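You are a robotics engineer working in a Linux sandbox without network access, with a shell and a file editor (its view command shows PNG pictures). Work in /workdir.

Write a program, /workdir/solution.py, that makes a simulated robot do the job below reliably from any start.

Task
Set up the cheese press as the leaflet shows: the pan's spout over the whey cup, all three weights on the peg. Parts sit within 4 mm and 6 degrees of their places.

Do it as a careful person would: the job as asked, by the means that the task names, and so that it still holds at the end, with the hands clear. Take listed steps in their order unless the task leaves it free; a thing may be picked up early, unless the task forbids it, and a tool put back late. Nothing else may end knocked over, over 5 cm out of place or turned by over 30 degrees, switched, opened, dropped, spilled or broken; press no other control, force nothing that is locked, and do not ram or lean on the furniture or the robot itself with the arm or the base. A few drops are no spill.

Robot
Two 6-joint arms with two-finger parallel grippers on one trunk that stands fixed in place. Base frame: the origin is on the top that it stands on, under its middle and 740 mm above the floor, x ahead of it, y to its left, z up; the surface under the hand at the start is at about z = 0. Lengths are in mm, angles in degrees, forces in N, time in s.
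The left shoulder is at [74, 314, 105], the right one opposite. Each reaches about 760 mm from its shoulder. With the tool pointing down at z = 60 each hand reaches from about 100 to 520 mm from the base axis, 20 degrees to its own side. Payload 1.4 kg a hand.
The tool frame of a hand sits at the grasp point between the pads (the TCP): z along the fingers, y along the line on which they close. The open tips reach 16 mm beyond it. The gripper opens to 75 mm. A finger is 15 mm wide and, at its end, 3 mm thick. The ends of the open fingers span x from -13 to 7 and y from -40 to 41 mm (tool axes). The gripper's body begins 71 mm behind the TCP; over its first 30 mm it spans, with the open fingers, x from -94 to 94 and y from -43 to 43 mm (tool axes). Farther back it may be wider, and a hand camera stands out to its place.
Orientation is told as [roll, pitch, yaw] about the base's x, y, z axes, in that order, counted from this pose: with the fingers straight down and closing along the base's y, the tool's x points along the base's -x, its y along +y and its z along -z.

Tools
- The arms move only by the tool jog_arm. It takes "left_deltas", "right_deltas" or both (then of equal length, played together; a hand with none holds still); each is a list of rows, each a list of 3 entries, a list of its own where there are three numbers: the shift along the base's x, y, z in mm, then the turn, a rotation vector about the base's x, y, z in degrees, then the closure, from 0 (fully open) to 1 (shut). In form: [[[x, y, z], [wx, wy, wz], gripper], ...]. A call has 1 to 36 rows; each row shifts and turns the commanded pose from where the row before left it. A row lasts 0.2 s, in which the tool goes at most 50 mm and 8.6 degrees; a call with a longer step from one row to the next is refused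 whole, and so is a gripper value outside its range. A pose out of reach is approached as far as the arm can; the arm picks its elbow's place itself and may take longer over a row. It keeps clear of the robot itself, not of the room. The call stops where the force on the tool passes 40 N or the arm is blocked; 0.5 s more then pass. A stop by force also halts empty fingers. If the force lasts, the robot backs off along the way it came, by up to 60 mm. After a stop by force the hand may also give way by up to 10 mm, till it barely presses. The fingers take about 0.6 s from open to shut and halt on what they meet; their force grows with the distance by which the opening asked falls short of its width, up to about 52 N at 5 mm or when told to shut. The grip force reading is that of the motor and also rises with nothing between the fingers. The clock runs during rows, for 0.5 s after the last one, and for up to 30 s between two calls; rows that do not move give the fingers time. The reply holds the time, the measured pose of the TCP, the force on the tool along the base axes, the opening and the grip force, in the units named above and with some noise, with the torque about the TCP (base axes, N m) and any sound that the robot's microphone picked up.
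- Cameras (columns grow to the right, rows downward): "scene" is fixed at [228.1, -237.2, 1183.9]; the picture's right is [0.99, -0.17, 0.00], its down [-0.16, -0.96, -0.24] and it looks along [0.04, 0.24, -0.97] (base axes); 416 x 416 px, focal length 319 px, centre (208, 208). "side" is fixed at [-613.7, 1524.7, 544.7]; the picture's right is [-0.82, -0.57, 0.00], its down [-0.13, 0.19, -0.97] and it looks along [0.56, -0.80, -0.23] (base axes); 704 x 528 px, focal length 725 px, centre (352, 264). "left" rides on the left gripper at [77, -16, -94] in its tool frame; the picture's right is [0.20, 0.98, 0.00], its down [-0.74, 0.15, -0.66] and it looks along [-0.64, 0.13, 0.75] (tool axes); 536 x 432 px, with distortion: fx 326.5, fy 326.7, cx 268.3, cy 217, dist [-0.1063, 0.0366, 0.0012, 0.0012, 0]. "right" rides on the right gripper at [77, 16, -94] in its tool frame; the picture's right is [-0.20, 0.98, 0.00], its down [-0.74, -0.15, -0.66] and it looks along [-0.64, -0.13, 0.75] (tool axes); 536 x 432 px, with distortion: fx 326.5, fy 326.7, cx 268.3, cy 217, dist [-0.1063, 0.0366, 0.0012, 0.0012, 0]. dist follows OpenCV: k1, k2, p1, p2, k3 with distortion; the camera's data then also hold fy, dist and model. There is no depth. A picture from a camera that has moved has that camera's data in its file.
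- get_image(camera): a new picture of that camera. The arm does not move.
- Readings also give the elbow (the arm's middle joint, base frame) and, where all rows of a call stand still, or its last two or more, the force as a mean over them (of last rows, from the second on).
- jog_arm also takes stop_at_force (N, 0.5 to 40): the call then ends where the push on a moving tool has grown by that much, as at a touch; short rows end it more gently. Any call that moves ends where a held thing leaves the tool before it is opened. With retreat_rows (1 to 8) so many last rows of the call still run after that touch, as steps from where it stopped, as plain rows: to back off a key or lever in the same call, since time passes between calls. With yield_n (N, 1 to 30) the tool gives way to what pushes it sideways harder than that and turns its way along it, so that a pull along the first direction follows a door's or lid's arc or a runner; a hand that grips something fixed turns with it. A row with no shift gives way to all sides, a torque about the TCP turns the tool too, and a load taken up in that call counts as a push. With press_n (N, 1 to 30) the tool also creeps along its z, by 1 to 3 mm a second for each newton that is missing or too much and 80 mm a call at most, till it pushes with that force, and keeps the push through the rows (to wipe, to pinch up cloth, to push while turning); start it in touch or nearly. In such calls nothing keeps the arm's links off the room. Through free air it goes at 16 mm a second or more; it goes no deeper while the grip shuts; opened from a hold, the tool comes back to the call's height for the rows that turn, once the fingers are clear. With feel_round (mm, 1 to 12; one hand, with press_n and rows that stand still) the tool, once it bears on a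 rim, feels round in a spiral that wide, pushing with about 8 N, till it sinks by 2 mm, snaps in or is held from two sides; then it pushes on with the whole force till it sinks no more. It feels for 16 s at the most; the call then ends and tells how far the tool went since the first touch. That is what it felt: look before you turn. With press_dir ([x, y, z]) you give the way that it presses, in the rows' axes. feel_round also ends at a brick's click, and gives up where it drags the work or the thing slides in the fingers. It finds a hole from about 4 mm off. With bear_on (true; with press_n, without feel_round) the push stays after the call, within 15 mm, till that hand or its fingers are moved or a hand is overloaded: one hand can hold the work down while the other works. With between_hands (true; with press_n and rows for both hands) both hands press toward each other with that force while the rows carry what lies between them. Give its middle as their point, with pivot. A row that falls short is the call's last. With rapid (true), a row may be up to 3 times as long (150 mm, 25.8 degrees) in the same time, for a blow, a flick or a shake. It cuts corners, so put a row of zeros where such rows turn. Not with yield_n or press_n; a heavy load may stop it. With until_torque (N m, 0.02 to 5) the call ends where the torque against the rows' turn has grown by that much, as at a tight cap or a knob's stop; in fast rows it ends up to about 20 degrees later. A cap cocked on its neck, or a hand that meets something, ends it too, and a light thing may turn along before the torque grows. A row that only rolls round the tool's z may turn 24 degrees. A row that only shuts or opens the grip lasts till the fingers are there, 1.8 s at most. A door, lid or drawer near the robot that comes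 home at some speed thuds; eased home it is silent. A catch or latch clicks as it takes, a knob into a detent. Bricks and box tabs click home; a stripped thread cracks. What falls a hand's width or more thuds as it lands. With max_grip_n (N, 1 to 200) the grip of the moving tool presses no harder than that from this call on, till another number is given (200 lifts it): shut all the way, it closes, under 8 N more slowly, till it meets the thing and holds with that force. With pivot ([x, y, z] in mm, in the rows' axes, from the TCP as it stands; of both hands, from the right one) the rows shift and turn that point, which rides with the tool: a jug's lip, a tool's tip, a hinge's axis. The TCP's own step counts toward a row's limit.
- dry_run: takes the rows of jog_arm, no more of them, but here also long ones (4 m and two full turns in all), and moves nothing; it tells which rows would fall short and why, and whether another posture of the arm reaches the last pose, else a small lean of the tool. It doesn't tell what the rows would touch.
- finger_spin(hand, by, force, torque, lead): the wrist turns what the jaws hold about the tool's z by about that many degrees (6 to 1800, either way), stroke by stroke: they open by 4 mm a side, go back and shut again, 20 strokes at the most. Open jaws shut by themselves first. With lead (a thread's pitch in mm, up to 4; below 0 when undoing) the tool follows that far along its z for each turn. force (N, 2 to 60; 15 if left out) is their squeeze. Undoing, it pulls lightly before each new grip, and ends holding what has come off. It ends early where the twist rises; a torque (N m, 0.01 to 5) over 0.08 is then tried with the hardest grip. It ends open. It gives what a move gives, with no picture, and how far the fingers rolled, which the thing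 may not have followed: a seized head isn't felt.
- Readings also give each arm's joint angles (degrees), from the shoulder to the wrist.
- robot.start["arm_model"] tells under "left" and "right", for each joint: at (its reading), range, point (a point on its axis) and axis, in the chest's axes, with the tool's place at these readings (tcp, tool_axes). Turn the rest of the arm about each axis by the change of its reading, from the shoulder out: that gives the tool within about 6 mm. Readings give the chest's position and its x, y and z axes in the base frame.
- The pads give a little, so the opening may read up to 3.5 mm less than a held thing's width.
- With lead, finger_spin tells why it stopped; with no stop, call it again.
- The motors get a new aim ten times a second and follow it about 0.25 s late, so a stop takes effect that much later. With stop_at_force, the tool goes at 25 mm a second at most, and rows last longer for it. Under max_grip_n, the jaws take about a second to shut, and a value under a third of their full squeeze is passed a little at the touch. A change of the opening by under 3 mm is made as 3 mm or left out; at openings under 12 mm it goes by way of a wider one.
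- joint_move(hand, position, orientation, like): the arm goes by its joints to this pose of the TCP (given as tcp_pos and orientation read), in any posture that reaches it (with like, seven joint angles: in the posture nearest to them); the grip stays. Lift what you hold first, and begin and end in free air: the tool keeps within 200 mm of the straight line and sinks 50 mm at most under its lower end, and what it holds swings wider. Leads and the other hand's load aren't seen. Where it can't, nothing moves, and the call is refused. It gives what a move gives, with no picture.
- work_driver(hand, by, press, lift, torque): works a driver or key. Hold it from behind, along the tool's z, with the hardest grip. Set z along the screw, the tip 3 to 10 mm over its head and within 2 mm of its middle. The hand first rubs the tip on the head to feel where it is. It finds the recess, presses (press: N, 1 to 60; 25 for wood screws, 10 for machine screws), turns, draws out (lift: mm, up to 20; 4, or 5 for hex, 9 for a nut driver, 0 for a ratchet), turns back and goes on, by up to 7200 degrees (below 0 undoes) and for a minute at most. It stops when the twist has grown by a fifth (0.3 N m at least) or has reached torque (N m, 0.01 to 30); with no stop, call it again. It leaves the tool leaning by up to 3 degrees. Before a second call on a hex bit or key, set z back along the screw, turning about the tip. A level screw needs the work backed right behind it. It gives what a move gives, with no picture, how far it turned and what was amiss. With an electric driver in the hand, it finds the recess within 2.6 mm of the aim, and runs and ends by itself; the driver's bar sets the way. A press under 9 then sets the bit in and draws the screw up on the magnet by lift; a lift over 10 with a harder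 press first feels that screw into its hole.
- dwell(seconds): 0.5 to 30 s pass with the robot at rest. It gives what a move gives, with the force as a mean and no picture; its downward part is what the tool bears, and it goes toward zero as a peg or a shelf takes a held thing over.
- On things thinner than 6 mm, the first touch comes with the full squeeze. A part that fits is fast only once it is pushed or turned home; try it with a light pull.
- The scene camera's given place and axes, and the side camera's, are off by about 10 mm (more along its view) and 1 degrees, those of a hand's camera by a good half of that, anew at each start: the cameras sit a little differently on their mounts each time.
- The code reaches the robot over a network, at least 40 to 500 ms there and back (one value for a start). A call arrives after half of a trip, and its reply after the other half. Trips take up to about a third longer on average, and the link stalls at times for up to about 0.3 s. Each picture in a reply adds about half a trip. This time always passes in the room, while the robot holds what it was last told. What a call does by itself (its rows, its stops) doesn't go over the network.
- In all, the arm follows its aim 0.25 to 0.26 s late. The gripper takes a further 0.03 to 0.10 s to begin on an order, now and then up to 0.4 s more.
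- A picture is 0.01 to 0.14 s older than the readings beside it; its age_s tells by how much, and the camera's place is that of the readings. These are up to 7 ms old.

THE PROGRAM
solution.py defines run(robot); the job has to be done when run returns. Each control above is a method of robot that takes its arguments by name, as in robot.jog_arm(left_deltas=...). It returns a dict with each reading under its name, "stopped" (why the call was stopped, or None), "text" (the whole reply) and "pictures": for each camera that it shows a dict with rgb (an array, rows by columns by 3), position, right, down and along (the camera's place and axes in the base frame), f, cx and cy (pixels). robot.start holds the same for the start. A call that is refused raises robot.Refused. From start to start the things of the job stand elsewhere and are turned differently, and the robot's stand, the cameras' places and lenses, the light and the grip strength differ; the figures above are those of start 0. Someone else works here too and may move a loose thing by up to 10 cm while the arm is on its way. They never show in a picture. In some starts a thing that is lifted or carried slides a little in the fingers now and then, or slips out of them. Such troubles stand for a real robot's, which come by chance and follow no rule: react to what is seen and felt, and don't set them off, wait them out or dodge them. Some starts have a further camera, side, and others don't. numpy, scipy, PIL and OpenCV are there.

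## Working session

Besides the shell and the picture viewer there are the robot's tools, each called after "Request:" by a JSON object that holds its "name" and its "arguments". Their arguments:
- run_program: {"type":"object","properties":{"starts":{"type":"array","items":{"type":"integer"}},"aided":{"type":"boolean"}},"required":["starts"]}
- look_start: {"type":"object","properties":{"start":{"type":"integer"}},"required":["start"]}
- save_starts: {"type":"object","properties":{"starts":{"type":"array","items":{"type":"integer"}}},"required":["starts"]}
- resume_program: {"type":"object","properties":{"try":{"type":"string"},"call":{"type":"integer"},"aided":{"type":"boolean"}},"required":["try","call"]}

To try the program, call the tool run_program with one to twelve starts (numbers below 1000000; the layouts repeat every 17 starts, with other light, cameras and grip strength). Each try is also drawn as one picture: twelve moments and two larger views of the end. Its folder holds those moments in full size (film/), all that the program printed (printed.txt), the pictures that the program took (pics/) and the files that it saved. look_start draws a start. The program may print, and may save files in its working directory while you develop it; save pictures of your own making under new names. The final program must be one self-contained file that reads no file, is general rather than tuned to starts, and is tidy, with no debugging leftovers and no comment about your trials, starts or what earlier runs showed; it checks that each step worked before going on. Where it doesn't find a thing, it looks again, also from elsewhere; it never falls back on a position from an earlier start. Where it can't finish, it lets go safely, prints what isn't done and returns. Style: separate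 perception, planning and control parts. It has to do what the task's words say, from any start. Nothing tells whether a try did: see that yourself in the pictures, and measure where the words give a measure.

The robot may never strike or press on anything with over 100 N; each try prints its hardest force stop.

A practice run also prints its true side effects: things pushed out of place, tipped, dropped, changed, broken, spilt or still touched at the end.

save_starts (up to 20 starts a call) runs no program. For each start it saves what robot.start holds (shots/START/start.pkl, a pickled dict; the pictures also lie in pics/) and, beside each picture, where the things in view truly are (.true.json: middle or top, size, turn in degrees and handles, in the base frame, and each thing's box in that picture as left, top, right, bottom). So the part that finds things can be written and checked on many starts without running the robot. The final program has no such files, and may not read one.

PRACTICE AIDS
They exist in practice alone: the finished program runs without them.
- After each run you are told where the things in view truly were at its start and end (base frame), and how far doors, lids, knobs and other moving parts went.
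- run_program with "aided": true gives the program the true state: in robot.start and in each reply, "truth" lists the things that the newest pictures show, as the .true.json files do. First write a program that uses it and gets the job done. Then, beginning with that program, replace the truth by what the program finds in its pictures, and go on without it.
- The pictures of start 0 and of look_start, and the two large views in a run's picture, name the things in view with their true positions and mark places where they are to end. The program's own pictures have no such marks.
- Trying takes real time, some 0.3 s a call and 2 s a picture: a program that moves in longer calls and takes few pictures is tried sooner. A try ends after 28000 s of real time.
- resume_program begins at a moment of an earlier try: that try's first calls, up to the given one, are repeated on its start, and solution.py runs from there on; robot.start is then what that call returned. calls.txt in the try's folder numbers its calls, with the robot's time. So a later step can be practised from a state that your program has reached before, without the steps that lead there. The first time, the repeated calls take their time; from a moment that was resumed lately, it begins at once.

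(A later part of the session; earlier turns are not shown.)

```bash
cd /workdir; cat src/9_*.py
```

```text
# ======================================================================================
# The job
# ======================================================================================

# A seat lies on a parent. The entry is the height over it at which the part first may touch, and
# guides are (thing, height) whose axes the part has to meet there. The play is the misfit allowed.
Seat = namedtuple('Seat', 'parent local entry guides play', defaults=((), 3.2))
TRIES = 9
SURE = .8
LANDED = 3.5


class Missing(Trouble):
    """A thing isn't where it was thought to be."""

    def __init__(self, thing):
        super().__init__(f'the {thing.kind.name} was not in sight')
        self.thing = thing


class NotFound(Trouble):
    """A thing is nowhere to be seen."""


def seat_pose(seat, height=0):
    """A pose over the seat. At the entry it is in line with the guides, wherever they truly stand."""
    pose = seat.parent.pose() @ seat.local
    offsets = [carry(inverse(pose) @ thing.pose(), np.array([(0, 0, z)]))[0, :2] for thing, z in seat.guides]
    return pose @ shift(*np.mean(offsets or [(0, 0)], axis=0) * np.clip(1.5 * height / seat.entry, 0, 1), height)


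def points_at_stake(thing, seat):
    """Points round a thing's foot as it hovers over its seat, and round what it has to meet."""
    radius = thing.shape.half[1] * 1.1
    points = [carry(seat_pose(seat), ring(radius, seat.entry + z, 10)) for z in (1, HOVER + 8)]
    points += [carry(guide.pose(), ring(12, z - 40, 4)) for guide, z in seat.guides if guide.kind is POST]
    points += [carry(seat_pose(seat), ring(12, 30, 12, 90))] * (thing.kind is PAN)
    return np.concatenate(points)


def steepness(thing):
    return .8 if thing.kind is PAN else .45


def misfit(thing, seat):
    """How far a thing is from its seat: sideways, upward, and in degrees."""
    offset, period = inverse(seat_pose(seat)) @ thing.pose(), thing.kind.period
    yaw = (bearing(offset[:3, 0]) + period / 2) % period - period / 2 if period else 0
    return norm(offset[:2, 3]), offset[2, 3], np.hypot(tilt(offset), yaw)


def turned_as_it_is(thing, seat):
    """The turn on its seat that is nearest to how the thing lies."""
    yaw, period = bearing((inverse(seat_pose(seat)) @ thing.pose())[:3, 0]), thing.kind.period
    return turn('z', period * np.round(yaw / period) if period else yaw)


def is_seated(thing, seat, leeway=0):
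    across, above, angle = misfit(thing, seat)
    return max(across, abs(above) - 1.2, angle - .8) < seat.play + leeway


class Job:
    def __init__(self, robot):
        self.robot, self.world = robot, World(robot.start)
        self.hands = {limb: Hand(robot, name, limb) for name, limb in self.world.limbs.items()}
        add = self.world.add
        self.base, self.plate, self.mould, self.pan, self.follower, self.cup, self.rack, self.block = (
            add(kind) for kind in (BASE, PLATE, MOULD, PAN, FOLLOWER, CUP, RACK, BLOCK))
        self.weights, self.posts = [add(WEIGHT) for _ in range(3)], []
        self.todo, self.done = [], {}

    def leaflet(self):
        """The steps in their order. The holes that lie farthest from the rack are filled first."""
        base, rack_place = self.base, self.rack.pose()[:3, 3]
        shoulder = min((limb.kinematics.shoulder for limb in self.hands), key=lambda place: norm(place - rack_place))
        holes = sorted(shift(*HOLES.T, 20), key=lambda hole: -norm((base.pose() @ hole)[:3, 3] - shoulder))
        posts = sorted(self.posts, key=lambda post: norm(post.pose()[:3, 3] - shoulder))
        weights = sorted(self.weights, key=lambda weight: -weight.pose()[0, 3])
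        return [(self.cup, Seat(base, shift(CUP_SEAT, 0, 6), 5)),
                (self.pan, Seat(base, shift(z=50), 4, play=2.7)),
                (self.mould, Seat(base, shift(z=56), 14, [(self.pan, 10)], 2.4)),
                (self.follower, Seat(base, shift(z=111), 25, [(self.mould, 70)], 2.4)),
                (self.block, Seat(base, shift(z=123), 25, [(self.follower, 35)], 2.4)),
                *[(post, Seat(base, hole, 30)) for post, hole in zip(posts, holes)],
                (self.plate, Seat(base, shift(z=168), 37, [(post, 180) for post in posts])),
                *[(weight, Seat(base, shift(z=z), 273 - z, [(self.plate, 100)]))
                  for weight, z in zip(weights, (182, 208, 234))]]

    def on_table(self, pose):
        return Seat(self.world.table, pose, BOARD, play=10)

    def sockets(self):
        return [Seat(self.rack, shift(x), 24) for x in SOCKETS]

    def seat_under(self, thing):
        """The seat or the socket over which the thing is, if any."""
        seats = [seat for part, seat in self.todo if part is thing] + self.sockets() * (thing.kind is POST)
        return next((seat for seat in seats if misfit(thing, seat)[0] < 12), None)

    # ---------------------------------------------------------------- moving about

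    def route(self, limb, joints, wanted=28):
        space = Space(self.world, limb, other_at=self.world.other(limb).joints())
        if norm(joints - limb.joints()) > 1:
            path = plan_route(space, limb.joints(), joints, self.world.random, wanted)
            self.hands[limb].follow(path[1:], LADEN if space.held else FAST)

    def travel(self, limb, tool):
        """Takes a hand to a pose by a clear route; the other arm makes way if it must."""
        joints, other = limb.kinematics.solve(tool), self.world.other(limb)
        if np.isnan(joints).any():
            raise OutOfReach('the pose is too far')
        if Space(self.world, limb, other_at=other.joints()).gaps(joints[None])[0, -1] < 15:
            self.rest(other)
        try:
            self.route(limb, joints)
        except OutOfReach:
            self.rest(other)
            self.route(limb, joints)

    def rest(self, limb, swings=(20, 50, 85, 125)):
        """Takes an arm out of the way, to the first of the swings at which it is clear of everything."""
        self.route(limb, plan_rest(self.world, limb, swings))

    def unfold(self):
        """Lifts both hands straight off the table and swings them back, out of the scene camera's view."""
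        for limb, hand in self.hands.items():
            tool = limb.pose()
            swing = bearing(tool[:3, 3] - limb.kinematics.shoulder)
            lean = turn('z', swing) @ turn('y', -16) @ turn('z', -swing)
            rise = hand.line(tool, frame((*tool[:2, 3], max(tool[2, 3], 185)), (lean @ tool)[:3, :3]))
            rests = np.array([beside_shoulder(limb, angle) for angle in (swing * limb.kinematics.side, PARKED)])
            hand.follow(np.r_[rise[1:], limb.kinematics.solve(rests)], FAST)

    # ---------------------------------------------------------------- looking

    def picture(self, name):
        return self.world.develop(name, self.robot.get_image(camera=name)['pictures'][name])

    def look(self, limb, wanted=()):
        """Takes a picture with a hand and measures what it shows. Returns the things that were seen."""
        return self.world.observe(self.picture(self.hands[limb].name), wanted)

    def watch(self, limb, points, other_at=None, least=25, **options):
        """Brings a hand's camera to where it sees the points. Returns whether it got there."""
        other_at = self.world.other(limb).joints() if other_at is None else other_at
        for joints in plan_views(self.world, limb, points, other_at, least, **options)[:3]:
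            try:
                self.route(limb, joints, least + 3)
            except OutOfReach:
                continue
            self.hands[limb].open(OPENING)
            return True
        return False

    def nearest_free(self, place):
        limbs = [limb for limb in self.hands if not self.world.held_by(limb)]
        return min(limbs, key=lambda limb: norm(limb.kinematics.shoulder[:2] - place))

    def survey(self):
        """Finds all parts, and learns from the base where the arms truly are."""
        self.unfold()
        overview = self.picture('scene')
        for thing in self.world.things:
            self.world.find(overview, thing, TABLE_AREA)
        self.world.note_bare_table(overview)
        for limb in self.hands:
            self.world.calibrate(self.picture(self.hands[limb].name))
        for limb in self.hands:
            self.learn_arm(limb)
        self.find_missing()
        self.rack.shape = rack(SOCKETS, False)
        for x in SOCKETS:
            post = self.world.add(POST)
            post.put(self.rack, self.rack.pose() @ shift(x), variance(.5, .5, .3, 1.5, 1.5, .1))
            post.located = True
            self.posts.append(post)
        self.todo = self.leaflet()

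    def learn_arm(self, limb):
        """Looks at the base from several sides."""
        visited, seen = [], 0
        while seen < 3 and len(visited) < 8:
            if not self.base.located:
                self.search(self.base)
            self.watch(limb, carry(self.base.pose(), ring(100, 50, 16)), least=45, unlike=visited, distance=280)
            visited.append(limb.joints())
            picture = self.picture(self.hands[limb].name)
            self.world.calibrate(picture)
            seen += self.base in self.world.observe(picture, [self.base])
            self.base.located = len(visited) - seen not in (2, 4)
        self.rest(limb)

    def find_missing(self):
        for thing in self.world.things:
            if not thing.located:
                self.search(thing)

    def search(self, thing):
        """Searches for a thing. If nothing looks just like it, a poorer likeness will do."""
        if not any(self.sweep(thing, strictness) for strictness in (1, .7)):
            raise NotFound(f'the {thing.kind.name} was not found')

    def sweep(self, thing, strictness):
        """Looks from above the table, then with the hands: near the thing's last place first."""
        world, last = self.world, thing.last_place
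        for limb in self.hands:
            self.rest(limb, (PARKED, 85, 50))
        overview = self.picture('scene')
        world.review(overview, set(world.located()) - set(self.done) - {self.rack, *self.posts})
        areas = [TABLE_AREA] if last is None else [around(last, 130), TABLE_AREA]
        if any(world.find(overview, thing, area, strictness) for area in areas):
            return True
        centres, visited = list(mesh((230, 410), range(-520, 600, 180))), []
        if last is not None:
            centres = [last, last] + sorted(centres, key=lambda centre: norm(centre - last))
        for centre in centres:
            limb = self.nearest_free(centre)
            if self.watch(limb, ring(100, 20, 12, *centre), least=35, unlike=visited[-1:], distance=320, steep=.7):
                visited.append(limb.joints())
                picture = self.picture(self.hands[limb].name)
                world.observe(picture, ())
                if world.find(picture, thing, around(centre, 170), strictness):
                    return True
        return False

    # ---------------------------------------------------------------- picking up

    def pick(self, thing, seat):
        """Grips a thing and lifts it, unless it only needs a nudge. Returns the move that the grasp is for."""
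        world, grip, move = self.world, thing.kind.grip, None
        self.see_facing(thing)
        across, above, _ = misfit(thing, seat)
        lift = 0 if is_seated(thing, seat, 4) else max(38, (across < 20) * (seat.entry + HOVER - above))
        for _ in range(4):
            last, move = move, plan_move(world, thing, lift, seat_pose(seat), seat.entry, move and move.limb)
            limb, hand = move.limb, self.hands[move.limb]
            ready = thing.pose() @ move.grasp @ shift(z=-APPROACH)
            off = to_twist(inverse(ready) @ limb.pose())
            if last and norm(off[:3]) < 14 and norm(off[3:]) < 12:
                break
            hand.open(grip.opening)
            self.travel(limb, ready)
            self.expect(limb, thing)
        try:
            self.grip(hand, thing, move.grasp)
        except Trouble:
            thing.spoilt.append(thing.pose() @ move.grasp)
            world.disturb(thing)
            hand.open(grip.opening)
            hand.glide(limb.pose() @ shift(z=-(inverse(ready) @ limb.pose())[2, 3]))
            raise
        world.take(limb, thing, move.grasp)
        hand.settle(shift(z=lift) @ limb.pose(), across=6, along=6, tries=2)
        self.expect(limb, thing)
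        if thing.gripped_at_end():
            raise Trouble(f'the {thing.kind.name} slid through the fingers')
        return move

    def grip(self, hand, thing, grasp):
        grip = thing.kind.grip
        hand.settle(thing.pose() @ grasp @ shift(z=-32), across=2.5, along=3, tries=2)
        self.expect(hand.limb, thing)
        hand.settle(thing.pose() @ grasp, across=1.6, along=1.6, tries=4)
        hand.shut(grip.force)
        if not hand.holds(grip.width):
            raise Trouble(f'the fingers shut to {hand.limb.width:.0f} mm on the {thing.kind.name}')

    def expect(self, limb, thing):
        """Looks at a thing. Neither it nor any other that should show may be gone."""
        if thing not in self.look(limb, [thing]):
            raise Missing(thing)
        if self.world.suspects:
            raise Missing(self.world.suspects[0])

    def view(self, limb, thing, unlike=()):
        """Takes a good look at a thing; at the pan from above, for its spout."""
        points = carry(thing.pose(), thing.shape.balls()[:, :3] * (1.2, 1.2, 1))
        self.watch(limb, points, least=28, unlike=unlike, steep=steepness(thing))
        self.expect(limb, thing)

    def see_facing(self, thing):
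        """Looks at a thing from above until it shows which way it faces."""
        visited = []
        while not thing.facing_known:
            if len(visited) == 4:
                raise Trouble(f'the {thing.kind.name} does not show which way it faces')
            limb = self.nearest_free(thing.pose()[:2, 3])
            self.watch(limb, carry(thing.pose(), ring(95, 18, 16)), least=35, unlike=visited, distance=260)
            visited.append(limb.joints())
            self.expect(limb, thing)

    # ---------------------------------------------------------------- putting down

    def place(self, thing, seat):
        """Carries the held thing over its seat, lines it up by sight, and lowers it. Leaves it gripped."""
        limb, hand, goal = thing.parent, self.hands[thing.parent], seat_pose(seat)
        turned, clear = plan_placing(self.world, limb, thing, inverse(thing.local), goal, seat.entry), standoff(goal, seat.entry)

        def tool_at(height):
            return seat_pose(seat, height) @ turned @ inverse(thing.local)

        if is_seated(thing, seat, 4):
            turned = turned_as_it_is(thing, seat)
            self.post_watcher(thing, seat, tool_at)
            if self.lower(hand, thing, seat, tool_at):
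                return
        self.draw_out(hand, thing)
        self.travel(limb, tool_at(clear))
        for _ in range(3):
            self.world.let_slide(thing, 1.5)
            self.line_up(hand, thing, seat, tool_at)
            try:
                hand.settle(tool_at(seat.entry + 3.5), thing.local[:3, 3], 1.1, 2.5, 6)
                if self.lower(hand, thing, seat, tool_at):
                    return
            except (Missing, OutOfReach):
                hand.press(tool_at(clear))
                raise
            hand.press(tool_at(seat.entry + HOVER))
        raise Trouble(f'the {thing.kind.name} would not go in')

    def draw_out(self, hand, thing):
        """Lifts the held thing straight out of the seat or socket that it may be in."""
        seat = self.seat_under(thing)
        depth = seat.entry - misfit(thing, seat)[1] if seat else -np.inf
        if depth > -6:
            hand.settle(shift(z=depth + HOVER + 3) @ hand.limb.pose(), across=6, along=6, tries=2)

    def post_watcher(self, thing, seat, tool_at, doubt=None):
        """Brings the free hand to where it sees the held thing meet its seat, and is in nobody's way."""
        limb, watcher = thing.parent, self.world.other(thing.parent)
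        sweep = limb.kinematics.solve(np.array([limb.pose(), tool_at(0), tool_at(0) @ shift(z=-RETREAT)]))
        sweep = sweep[~np.isnan(sweep).any(1)]
        if not self.watch(watcher, points_at_stake(thing, seat), sweep, doubt=doubt, steep=steepness(thing)):
            self.rest(watcher)

    def line_up(self, hand, thing, seat, tool_at):
        """Hovers the thing over its seat. The other hand watches, from further sides while doubt is left."""
        limb, hover, mate = hand.limb, seat.entry + HOVER, seat.guides[0][0] if seat.guides else seat.parent
        for view in range(1 if mate is self.world.table else 3):
            doubt = self.world.doubt_between(thing, mate)
            if view and spread(doubt) < SURE and thing.facing_known:
                break
            self.post_watcher(thing, seat, tool_at, doubt)
            for round_ in range(4):
                self.check(thing, seat)
                off = to_twist(inverse(limb.pose()) @ tool_at(hover))
                if norm(off[3:]) > 15:
                    raise Trouble(f'the {thing.kind.name} has turned in the hand')
                if view + round_ and norm(hand.miss(tool_at(hover), thing.local[:3, 3])[:2]) < 2.5:
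                    break
                hand.settle(tool_at(hover), thing.local[:3, 3], 2, 3, 2)

    def check(self, thing, seat):
        """Both hands look at the held thing and at what it goes on."""
        supports = [support for support, _ in seat.guides] + [self.base] * (seat.parent is self.base)
        seen = set()
        for limb in (thing.parent, self.world.other(thing.parent)):
            seen.update(self.look(limb, [thing] + supports))
        if thing not in seen:
            raise Missing(thing)
        if supports and not seen.intersection(supports):
            raise Missing(self.base)

    def lower(self, hand, thing, seat, tool_at):
        """Lowers the thing and brings it to the middle of its seat. Returns whether it is seen to sit."""
        guides = [guide for guide, _ in seat.guides]
        stack = [thing] + [guide for guide in guides if guide.kind in (MOULD, FOLLOWER)]
        for round_ in range(5):
            stuck = self.descend(hand, thing, seat, tool_at)
            self.world.touch(thing, guides)
            self.check(thing, seat)
            _, above, angle = misfit(thing, seat)
            middle = seat_pose(seat)[:2, 3] - np.mean([part.pose()[:2, 3] for part in stack], axis=0)
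            centred = norm(middle) < 1 + .3 * round_ + (seat.play - 2.4) / 2 if guides else True
            askew = thing.kind is PAN and angle > 2 + .4 * round_
            if stuck or round_ == 4 or above < LANDED and centred and not askew:
                break
            if above < LANDED:
                tool = tool_at(1.5) if askew else shift(*middle, np.clip(1.5 - above, 0, 1.5)) @ hand.limb.pose()
                hand.settle(tool, thing.local[:3, 3], .6, 1.5, 4)
        return is_seated(thing, seat, 1.2)

    def descend(self, hand, thing, seat, tool_at):
        """Goes down in steps, pushing a little where the thing sticks. Returns whether it stayed stuck."""
        above, push = misfit(thing, seat)[1], 0
        while above > (LANDED if push else 2.6) and push < 12:
            step = 6 if push or above > seat.entry - 10 or above < 12 else min(20, above - 6)
            hand.press(tool_at(max(above - step, .5)), push, 1.5 * (push > 3))
            before, above = above, misfit(thing, seat)[1]
            push = push + 3 if before - above < 1.5 else 0
        if push:
            hand.press(hand.limb.pose())
        return push >= 12 and above > LANDED

    def release(self, thing, parent):
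        """Lets go without a jerk, draws back along the fingers, and looks at the thing."""
        limb = thing.parent
        hand = self.hands[limb]
        hand.unload()
        self.world.leave(thing, parent)
        hand.open(release_width(thing.kind))
        hand.glide(limb.pose() @ shift(z=-RETREAT))
        wanted = [thing] + [parent] * (parent is self.base)
        seen = self.look(limb, wanted) + self.look(self.world.other(limb), wanted)
        if thing not in seen or thing.kind is PAN:
            self.view(limb, thing)
        self.see_facing(thing)

    def set_aside(self, thing):
        """Puts the held thing down where it can stand, to be gripped anew."""
        if thing.kind is POST:
            others = [post for post in self.posts if post is not thing]
            seat = max(self.sockets(), key=lambda socket: min(misfit(post, socket)[0] for post in others))
        else:
            seat = self.on_table(plan_stopover(self.world, thing))
        self.place(thing, seat)
        self.release(thing, self.rack if thing.kind is POST else None)

    # ---------------------------------------------------------------- the steps

    def fit(self, thing, seat):
        """Brings one part to its seat from wherever it is, and sees that it sits there."""
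        setbacks, trouble, leeway = 0, None, 0
        for _ in range(TRIES):
            try:
                if trouble:
                    last, trouble = trouble, None
                    self.recover(last)
                self.find_missing()
                move = None
                if not thing.held:
                    move, setbacks = self.pick(thing, seat), 0
                if setbacks >= 2:
                    self.set_aside(thing)
                elif move and norm(move.goal - seat_pose(seat)) > 25:
                    self.place(thing, self.on_table(move.goal))
                    self.release(thing, None)
                else:
                    limb = thing.parent
                    self.place(thing, seat)
                    self.release(thing, seat.parent)
                    if not is_seated(thing, seat, leeway):
                        self.view(limb, thing, [limb.joints()])
                    if is_seated(thing, seat, leeway):
                        return
                    leeway = min(leeway + .6, 1.2)
            except NotFound:
                raise
            except Trouble as error:
                trouble, setbacks = error, setbacks + 1
        raise Trouble(f'the {thing.kind.name} is not in its place' + (f': {trouble}' if trouble else ''))

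    def recover(self, trouble):
        """Brings the belief up to date after something has gone amiss."""
        missing = trouble.thing if isinstance(trouble, Missing) else None
        if missing and not missing.held:
            self.world.lose(missing)
        for limb, hand in self.hands.items():
            thing = self.world.held_by(limb)
            if not thing:
                continue
            hand.wait()
            if hand.holds(thing.kind.grip.width):
                self.world.let_slide(thing, 8 if thing is missing else 2)
                self.look(limb, [thing])
            if not hand.holds(thing.kind.grip.width) or thing.gripped_at_end() and self.seat_under(thing):
                self.follow_fall(hand, thing)

    def follow_fall(self, hand, thing):
        """A thing that has slipped is looked for in the seat under it, or else counts as lost."""
        seat = self.seat_under(thing)
        if seat:
            self.world.drop(thing, seat_pose(seat))
            self.release(thing, seat.parent)
        else:
            self.world.lose(thing)
            hand.open(thing.kind.grip.opening)

    def assemble(self):
        while self.todo:
            thing, seat = self.todo[0]
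            self.fit(thing, seat)
            self.done[thing] = self.todo.pop(0)[1]

    def inspect(self):
        """Looks the press over from both sides, and puts what is not in its place back on the list."""
        for limb in self.hands:
            if self.watch(limb, carry(self.base.pose(), np.r_[ring(75, 60, 10), ring(50, 220, 6)]), least=40, distance=330):
                self.look(limb, list(self.done))
            self.rest(limb)
        self.todo = [(thing, seat) for thing, seat in self.done.items() if not is_seated(thing, seat, 3)]

    def withdraw(self):
        """Puts down whatever a hand still holds, and takes both hands away."""
        for limb, hand in self.hands.items():
            thing = self.world.held_by(limb)
            with suppress(Trouble):
                if thing:
                    self.set_aside(thing)
            with suppress(Trouble):
                if thing and thing.held:
                    hand.sink()
                    self.release(thing, None)
            with suppress(Trouble):
                self.rest(limb)


def run(robot):
    job = Job(robot)
    try:
        job.survey()
        job.assemble()
        job.inspect()
    except Trouble as trouble:
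        print(f'Stopped: {trouble}.')
    job.withdraw()
    if job.todo or not job.done:
        print('Not in place:', ', '.join(thing.kind.name for thing, _ in job.todo) or 'all parts')
    else:
        print('The cheese press is set up.')
```

```bash
cd /workdir; cat dev/wrap.py; cat dev/rep.sh; cat dev/ed.py
```

```text
# ---- dev wrapper (never part of the final program) ----
import os, sys, time, pickle, traceback, json, io
np.set_printoptions(precision=1, suppress=True, linewidth=200)
cv2.setNumThreads(1)
_NAMES = {'cheese press base': BASE, 'guide post': POST, 'whey cup': CUP, 'drip pan': PAN, 'filled cheese mould': MOULD,
          'round follower': FOLLOWER, 'pusher block': BLOCK, 'pressing plate': PLATE, 'iron weight': WEIGHT}
_KINDS = [BASE, CUP, PAN, MOULD, FOLLOWER, BLOCK, POST, PLATE, WEIGHT, RACK]
class _D: n = 0; t = 0; truth = None; fits = []; out = None; job = None; pic = None; picn = 0
def _log(*a):
    print(*a, file=_D.out, flush=True)
def _short(t): return t.kind.name.split()[-1][:3]
class _Robot:
    def __init__(s, r): s._r = r; s.Refused = r.Refused; s.start = r.start
    def __getattr__(s, name):
        f = getattr(s._r, name)
        def call(*a, **k):
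            if name == 'get_image': _flush()
            rep = f(*a, **k); _D.n += 1; _D.t = rep.get('time_s', _D.t)
            _D.truth = rep.pop('truth', None) or (None if name == 'get_image' else _D.truth)
            _D.last = rep if name not in ('get_image', 'dry_run') else getattr(_D, 'last', rep)
            if name == 'dry_run':
                if 'fall short' in rep['text']: _log(f'  #{_D.n} ! ' + rep['text'][:200])
            elif name != 'get_image':
                extra = [l for l in rep['text'].split('\n') if l and not l.startswith(('left_', 'right_', 'chest', 'time_s', 'truth')) and 'joints allow' not in l and 'stops so far' not in l and not l.startswith('stopped in row')]
                if extra or rep['stopped']: _log(f'  #{_D.n} ! {rep["stopped"]} {extra}'[:400])
            return rep
        return call
def _true(t):
    k = _NAMES[t['name']]; off = {'cheese press base': 36.5, 'drip pan': 26.5}.get(t['name'], 0)
    return frame(t['centre']) @ turn('z', t['yaw']) @ shift(-off, 0, -t['size'][2] / 2)
def _err(thing):
    c = [t for t in _D.truth or [] if _NAMES.get(t['name']) is thing.kind]
    if not c: return ''
    off = {BASE.name: 36.5, PAN.name: 26.5}.get(thing.kind.name, 0)
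    mid = lambda t: carry(thing.pose(), np.array([(off, 0, t['size'][2] / 2)]))[0] - t['centre']
    t = min(c, key=lambda t: norm(mid(t))); e = mid(t)
    return f"[{e[0]:.0f},{e[1]:.0f},{e[2]:.0f}|{tilt(thing.pose()):.0f}/{t['tilt']:.0f}]"
def _flush():
    if _D.pic is None: return
    p, n, name = _D.pic; S = 1.5
    im = cv2.resize(np.ascontiguousarray(p.raw[..., ::-1]), None, fx=S, fy=S, interpolation=cv2.INTER_CUBIC)
    for t, T, good in _D.fits:
        P, D = t.visible(T)
        if not len(P): continue
        u, nn, _ = t.linearise(T, P, D); o, c = p.nearest_edges(u, nn, 1.5); w = c / (1 + (o / .9) ** 4)
        for a, b in zip(u, w):
            c = ((a + .5) * S - .5) * 16
            cv2.circle(im, (int(c[0]), int(c[1])), 14, ((0, 255, 0) if good else (255, 255, 0)) if b > .35 else (0, 0, 255), -1, cv2.LINE_AA, 4)
    cv2.putText(im, f'{n} {name}', (4, 22), 0, .8, (0, 255, 255), 2)
    cv2.imwrite(f'ov/{n:03d}.jpg', im, [1, 88]); _D.fits = []; _D.pic = None
def _patch(cls, name):
    def deco(f):
        o = getattr(cls, name); setattr(cls, name, lambda s, *a, **k: f(o, s, *a, **k))
    return deco
@_patch(World, 'develop')
def _(o, s, name, data):
    p = o(s, name, data); p.raw = np.asarray(data['rgb']); _D.pic = p, _D.n, name
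    cv2.imwrite(f'raw/{_D.n:03d}.png', p.raw[..., ::-1]); _snap(f'raw/{_D.n:03d}.pkl', (s, name, {k: v for k, v in data.items() if k != 'rgb'}, _D.truth))
    return p
@_patch(World, 'try_fit')
def _(o, s, picture, thing, *a):
    f = o(s, picture, thing, *a); e = inverse(picture.camera.pose()) @ thing.pose()
    if a and _D.tried and not (f.quality > max(_D.tried[1].quality + .12, GOOD_FIT + .05) and f.points > .7 * _D.tried[1].points): return f
    _D.wide = f'W{_D.tried[1].quality * 100:.0f}>' if a and _D.tried else ''
    _D.tried = (thing, f, norm((f.pose - e)[:3, 3]), s.tracker(picture, thing)); return f
@_patch(World, 'measure')
def _(o, s, picture, thing, *a, **k):
    _D.tried = None; g = o(s, picture, thing, *a, **k)
    if _D.tried:
        _, f, d, t = _D.tried; _D.fits.append((t, f.pose, g))
        _D.words.append((thing, f"{'' if g else '~'}{_short(thing)}{_D.wide}{f.quality * 100:.0f}/{f.points}d{d:.0f}"))
    return g
_D.words = []
@_patch(World, 'observe')
def _(o, s, picture, *a, **k):
    _D.words = []; r = o(s, picture, *a, **k)
    _log(f'  #{_D.n} see {_D.pic[2][0] if _D.pic else "?"}:', ' '.join(w + _err(t) for t, w in _D.words)); return r
@_patch(World, 'find')
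def _(o, s, picture, thing, *a, **k):
    r = o(s, picture, thing, *a, **k)
    _log(f'  #{_D.n} find {_short(thing)} {bool(r)} {thing.pose()[:3, 3]} {_err(thing)}')
    if r: _D.fits.append((s.tracker(picture, thing), inverse(picture.camera.pose()) @ thing.pose(), True))
    return r
@_patch(World, 'doubt_between')
def _(o, s, *a):
    r = o(s, *a); _log(f'  doubt {spread(r):.2f} z{r[2, 2] ** .5:.2f}'); return r
@_patch(World, 'find_spout')
def _(o, s, picture, pan):
    b = bearing(pan.pose()[:3, 0]); k, pan.facing_known = pan.facing_known, False; o(s, picture, pan)
    tr = [t['yaw'] for t in _D.truth or [] if t['name'] == 'drip pan']
    _log(f'  spout {pan.facing_known} {b:.1f}>{bearing(pan.pose()[:3, 0]):.1f} {tr}'); pan.facing_known |= k
@_patch(World, 'calibrate')
def _(o, s, picture):
    if picture.limb.calibrated: return
    r = o(s, picture); _log(f'  #{_D.n} calibrate {picture.limb.calibrated}', to_twist(inverse(picture.limb.told_mount) @ picture.camera.local)); return r
@_patch(Hand, 'follow')
def _(o, s, path, pace, *a, **k):
    before = s.limb.pose()
    try: o(s, path, pace, *a, **k)
    finally:
        T = s.kinematics.tool(path[-1]); m = s.limb.pose()
        _log(f"  #{_D.n} t{_D.t:.0f} mv {s.name[0]} v{pace.shift} n{len(path)} d{norm((T - before)[:3, 3]):.0f} to{T[:3, 3].round().astype(int)} off{(m - T)[:3, 3]} {norm(to_twist(inverse(T) @ m)[3:]):.1f}deg F{np.round(_D.last[s.name + '_ft_force']).astype(int)} ")
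_D.sends = []
@_patch(Hand, 'send')
def _(o, s, commands, **k):
    e = dict(h=s.name, n=_D.n, t0=_D.t, c0=s.command.copy(), q0=s.limb.readings.copy(), cs=np.array(commands), load=s.limb.load, bias=s.bias.copy(), fr=s.friction.copy(), who=[f.name for f in traceback.extract_stack()])
    o(s, commands, **k); e.update(q=s.limb.readings.copy(), t=_D.t, F=_D.last[s.name + '_ft_force'], M=_D.last[s.name + '_ft_torque']); _D.sends.append(e)
for _n in ('open', 'shut'):
    @_patch(Hand, _n)
    def _(o, s, *a, _n=_n, **k):
        r = o(s, *a, **k); _log(f"  #{_D.n} {_n} {s.name[0]} {a} -> w{s.limb.width} f{_D.last[s.name + '_finger_force']}"); return r
_D.hit = set()
def _stress(what, thing):
    """STRESS: e.g. drop.pos:.5,move.all:.2"""
    if (what, id(thing)) in _D.hit: return False
    _D.hit.add((what, id(thing)))
    p = dict(x.split(':') for x in STRESS.split(',') if x)
    return _D.rng.random() < float(p.get(f'{what}.{_short(thing)}', p.get(what + '.all', 0)))
@_patch(Job, 'expect')
def _(o, s, limb, thing):
    if thing.held and STRESS and _stress('drop', thing):
        h = s.hands[limb]; _log('STRESS drop', _short(thing)); h.open(min(75, thing.kind.grip.width + 14)); h.wait()
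        if thing.kind is not CUP: h.shut(30)
        else: limb.width = 0; h.wait = lambda: h.__dict__.pop('wait')
        if not h.holds(thing.kind.grip.width): raise Stopped('injected slip')
    return o(s, limb, thing)
@_patch(Job, 'pick')
def _(o, s, thing, seat):
    for t in (thing, s.base):
        if STRESS and not t.parent and _stress('move', t) and (t is thing or not s.done):
            v = ring(_D.rng.uniform(25, 70), 0, 12)[_D.rng.integers(12)]; _log('STRESS move', _short(t), v)
            t.local = shift(*v) @ t.local @ turn('z', _D.rng.uniform(-25, 25))
    return o(s, thing, seat)
for _n in TRACE:
    @_patch(Job, _n)
    def _(o, s, *a, _n=_n, **k):
        if _n == 'see_facing' and a[0].facing_known: return
        _log(f"{_n} {' '.join(_short(x) if isinstance(x, Thing) else s.hands[x].name for x in a if isinstance(x, (Thing, Limb)))} #{_D.n} t{_D.t:.0f}")
        if _n == 'fit': _snap(f'snap/{_D.n}.pkl', s)
        try: r = o(s, *a, **k)
        except Trouble as e:
            if not hasattr(e, 'told'): e.told = 1; _log(f'TROUBLE in {_n}: {e!r} @{[f.name for f in traceback.extract_tb(e.__traceback__) if f.name[0] not in "_<"]}')
            raise
        if isinstance(r, (bool, np.bool_)) and not r: _log(f'  {_n} -> {r}')
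        if _n in ('lower', 'fit'): _log(f'  {_n} misfit', np.array(misfit(*a[-3 if _n == 'lower' else 0:][:2])))
        if isinstance(r, Move): _log(f'  move {s.hands[r.limb].name} goal {r.goal[:3, 3]} value {r.value:.2f} lean {180 - tilt(r.grasp):.0f} grasp {r.grasp[:3, 3]} held {(inverse(a[0].local))[:3, 3]}')
        return r
class _P(pickle.Pickler):
    def persistent_id(s, x):
        if isinstance(x, _Robot): return 'robot'
        if isinstance(x, Kind): return ('kind', x.name)
        if isinstance(x, Shape):
            for k in _KINDS:
                if x is k.shape: return ('shape', k.name)
        if isinstance(x, type) and globals().get(x.__name__) is x: return ('class', x.__name__)
        if isinstance(x, Trouble): return ('class', 'Trouble')
class _U(pickle.Unpickler):
    def persistent_load(s, p):
        if p == 'robot': return s.robot
        if p[0] == 'class': return globals()[p[1]]
        k = next(k for k in _KINDS if k.name == p[1]); return k if p[0] == 'kind' else k.shape
def _snap(path, x):
    with open(path, 'wb') as f: _P(f).dump(x)
def _load(path, robot=None):
    u = _U(open(path, 'rb')); u.robot = robot; return u.load()
_run = run
def run(robot):
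    _D.out = open('out.txt', 'w'); t0 = time.time()
    for d in ('ov', 'raw', 'snap'): os.makedirs(d, exist_ok=True)
    _D.rng = np.random.default_rng(int(np.asarray(robot.start['pictures'][next(iter(robot.start['pictures']))]['rgb']).sum()) if robot.start.get('pictures') else 0)
    r = _Robot(robot); _D.last = robot.start; _D.truth = robot.start.pop('truth', None)
    try:
        if RESUME:
            _D.n = int(RESUME.split('/')[-1][:-4]); job = _load(RESUME, r); Job.survey = lambda s: None
            Job.__init__ = lambda s, robot: s.__dict__.update(job.__dict__) or [setattr(h, 'robot', robot) for h in s.hands.values()] and None
        _run(r)
    except Exception as e:
        _log(traceback.format_exc() if not isinstance(e, Trouble) else 'GAVE UP'); print('EXC', repr(e)[:100])
    try:
        _flush(); tr = robot.get_image(camera='scene').get('truth')
        b = _true(next(t for t in tr if t['name'] == 'cheese press base')); w = []
        for t in tr:
            k = _NAMES.get(t['name'])
            if k in (None, BASE): continue
            T = inverse(b) @ _true(t); xy = T[:2, 3] - (CUP_SEAT * (k is CUP), 0)
            w.append(f"{k.name.split()[-1][:3]}{min(norm(xy - h) for h in (HOLES if k is POST else [0])):.1f}z{T[2, 3]:.0f}" + (f"y{(bearing(T[:3, 0]) + k.period / 2) % k.period - k.period / 2:.0f}" if k.period else '') + (f"t{t['tilt']:.0f}" if t['tilt'] > .5 else ''))
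        _log('final', *w)
    except Exception: pass
    pickle.dump(_D.sends, open('sends.pkl', 'wb'))
    _flush(); _log(f'end #{_D.n} t{_D.t:.0f} real{time.time() - t0:.0f} cpu{time.process_time():.0f}')
#!/bin/bash
# rep.sh NNN : troubles per start
for d in /workdir/runs/$1_start*; do echo "== ${d##*start} $(grep '^end' $d/out.txt) $(grep '^final' $d/out.txt)"; grep -E '^(STRESS|TROUBLE|search|set_aside|Traceback|.* ! |  lower -> )' $d/out.txt | sed 's/TROUBLE in //' | cut -c1-${W:-170} | grep -v ' ! stopped in row' | uniq -c | head -${N:-10}; done
def sub(p,*pairs):
    s=open(p).read()
    for a,b in pairs:
        assert s.count(a)==1,(p,a,s.count(a))
        s=s.replace(a,b)
    open(p,'w').write(s)
def cut(p,a,b,new):
    s=open(p).read();i=s.index(a);j=s.index(b,i) if b else len(s);open(p,'w').write(s[:i]+new+s[j:])
```

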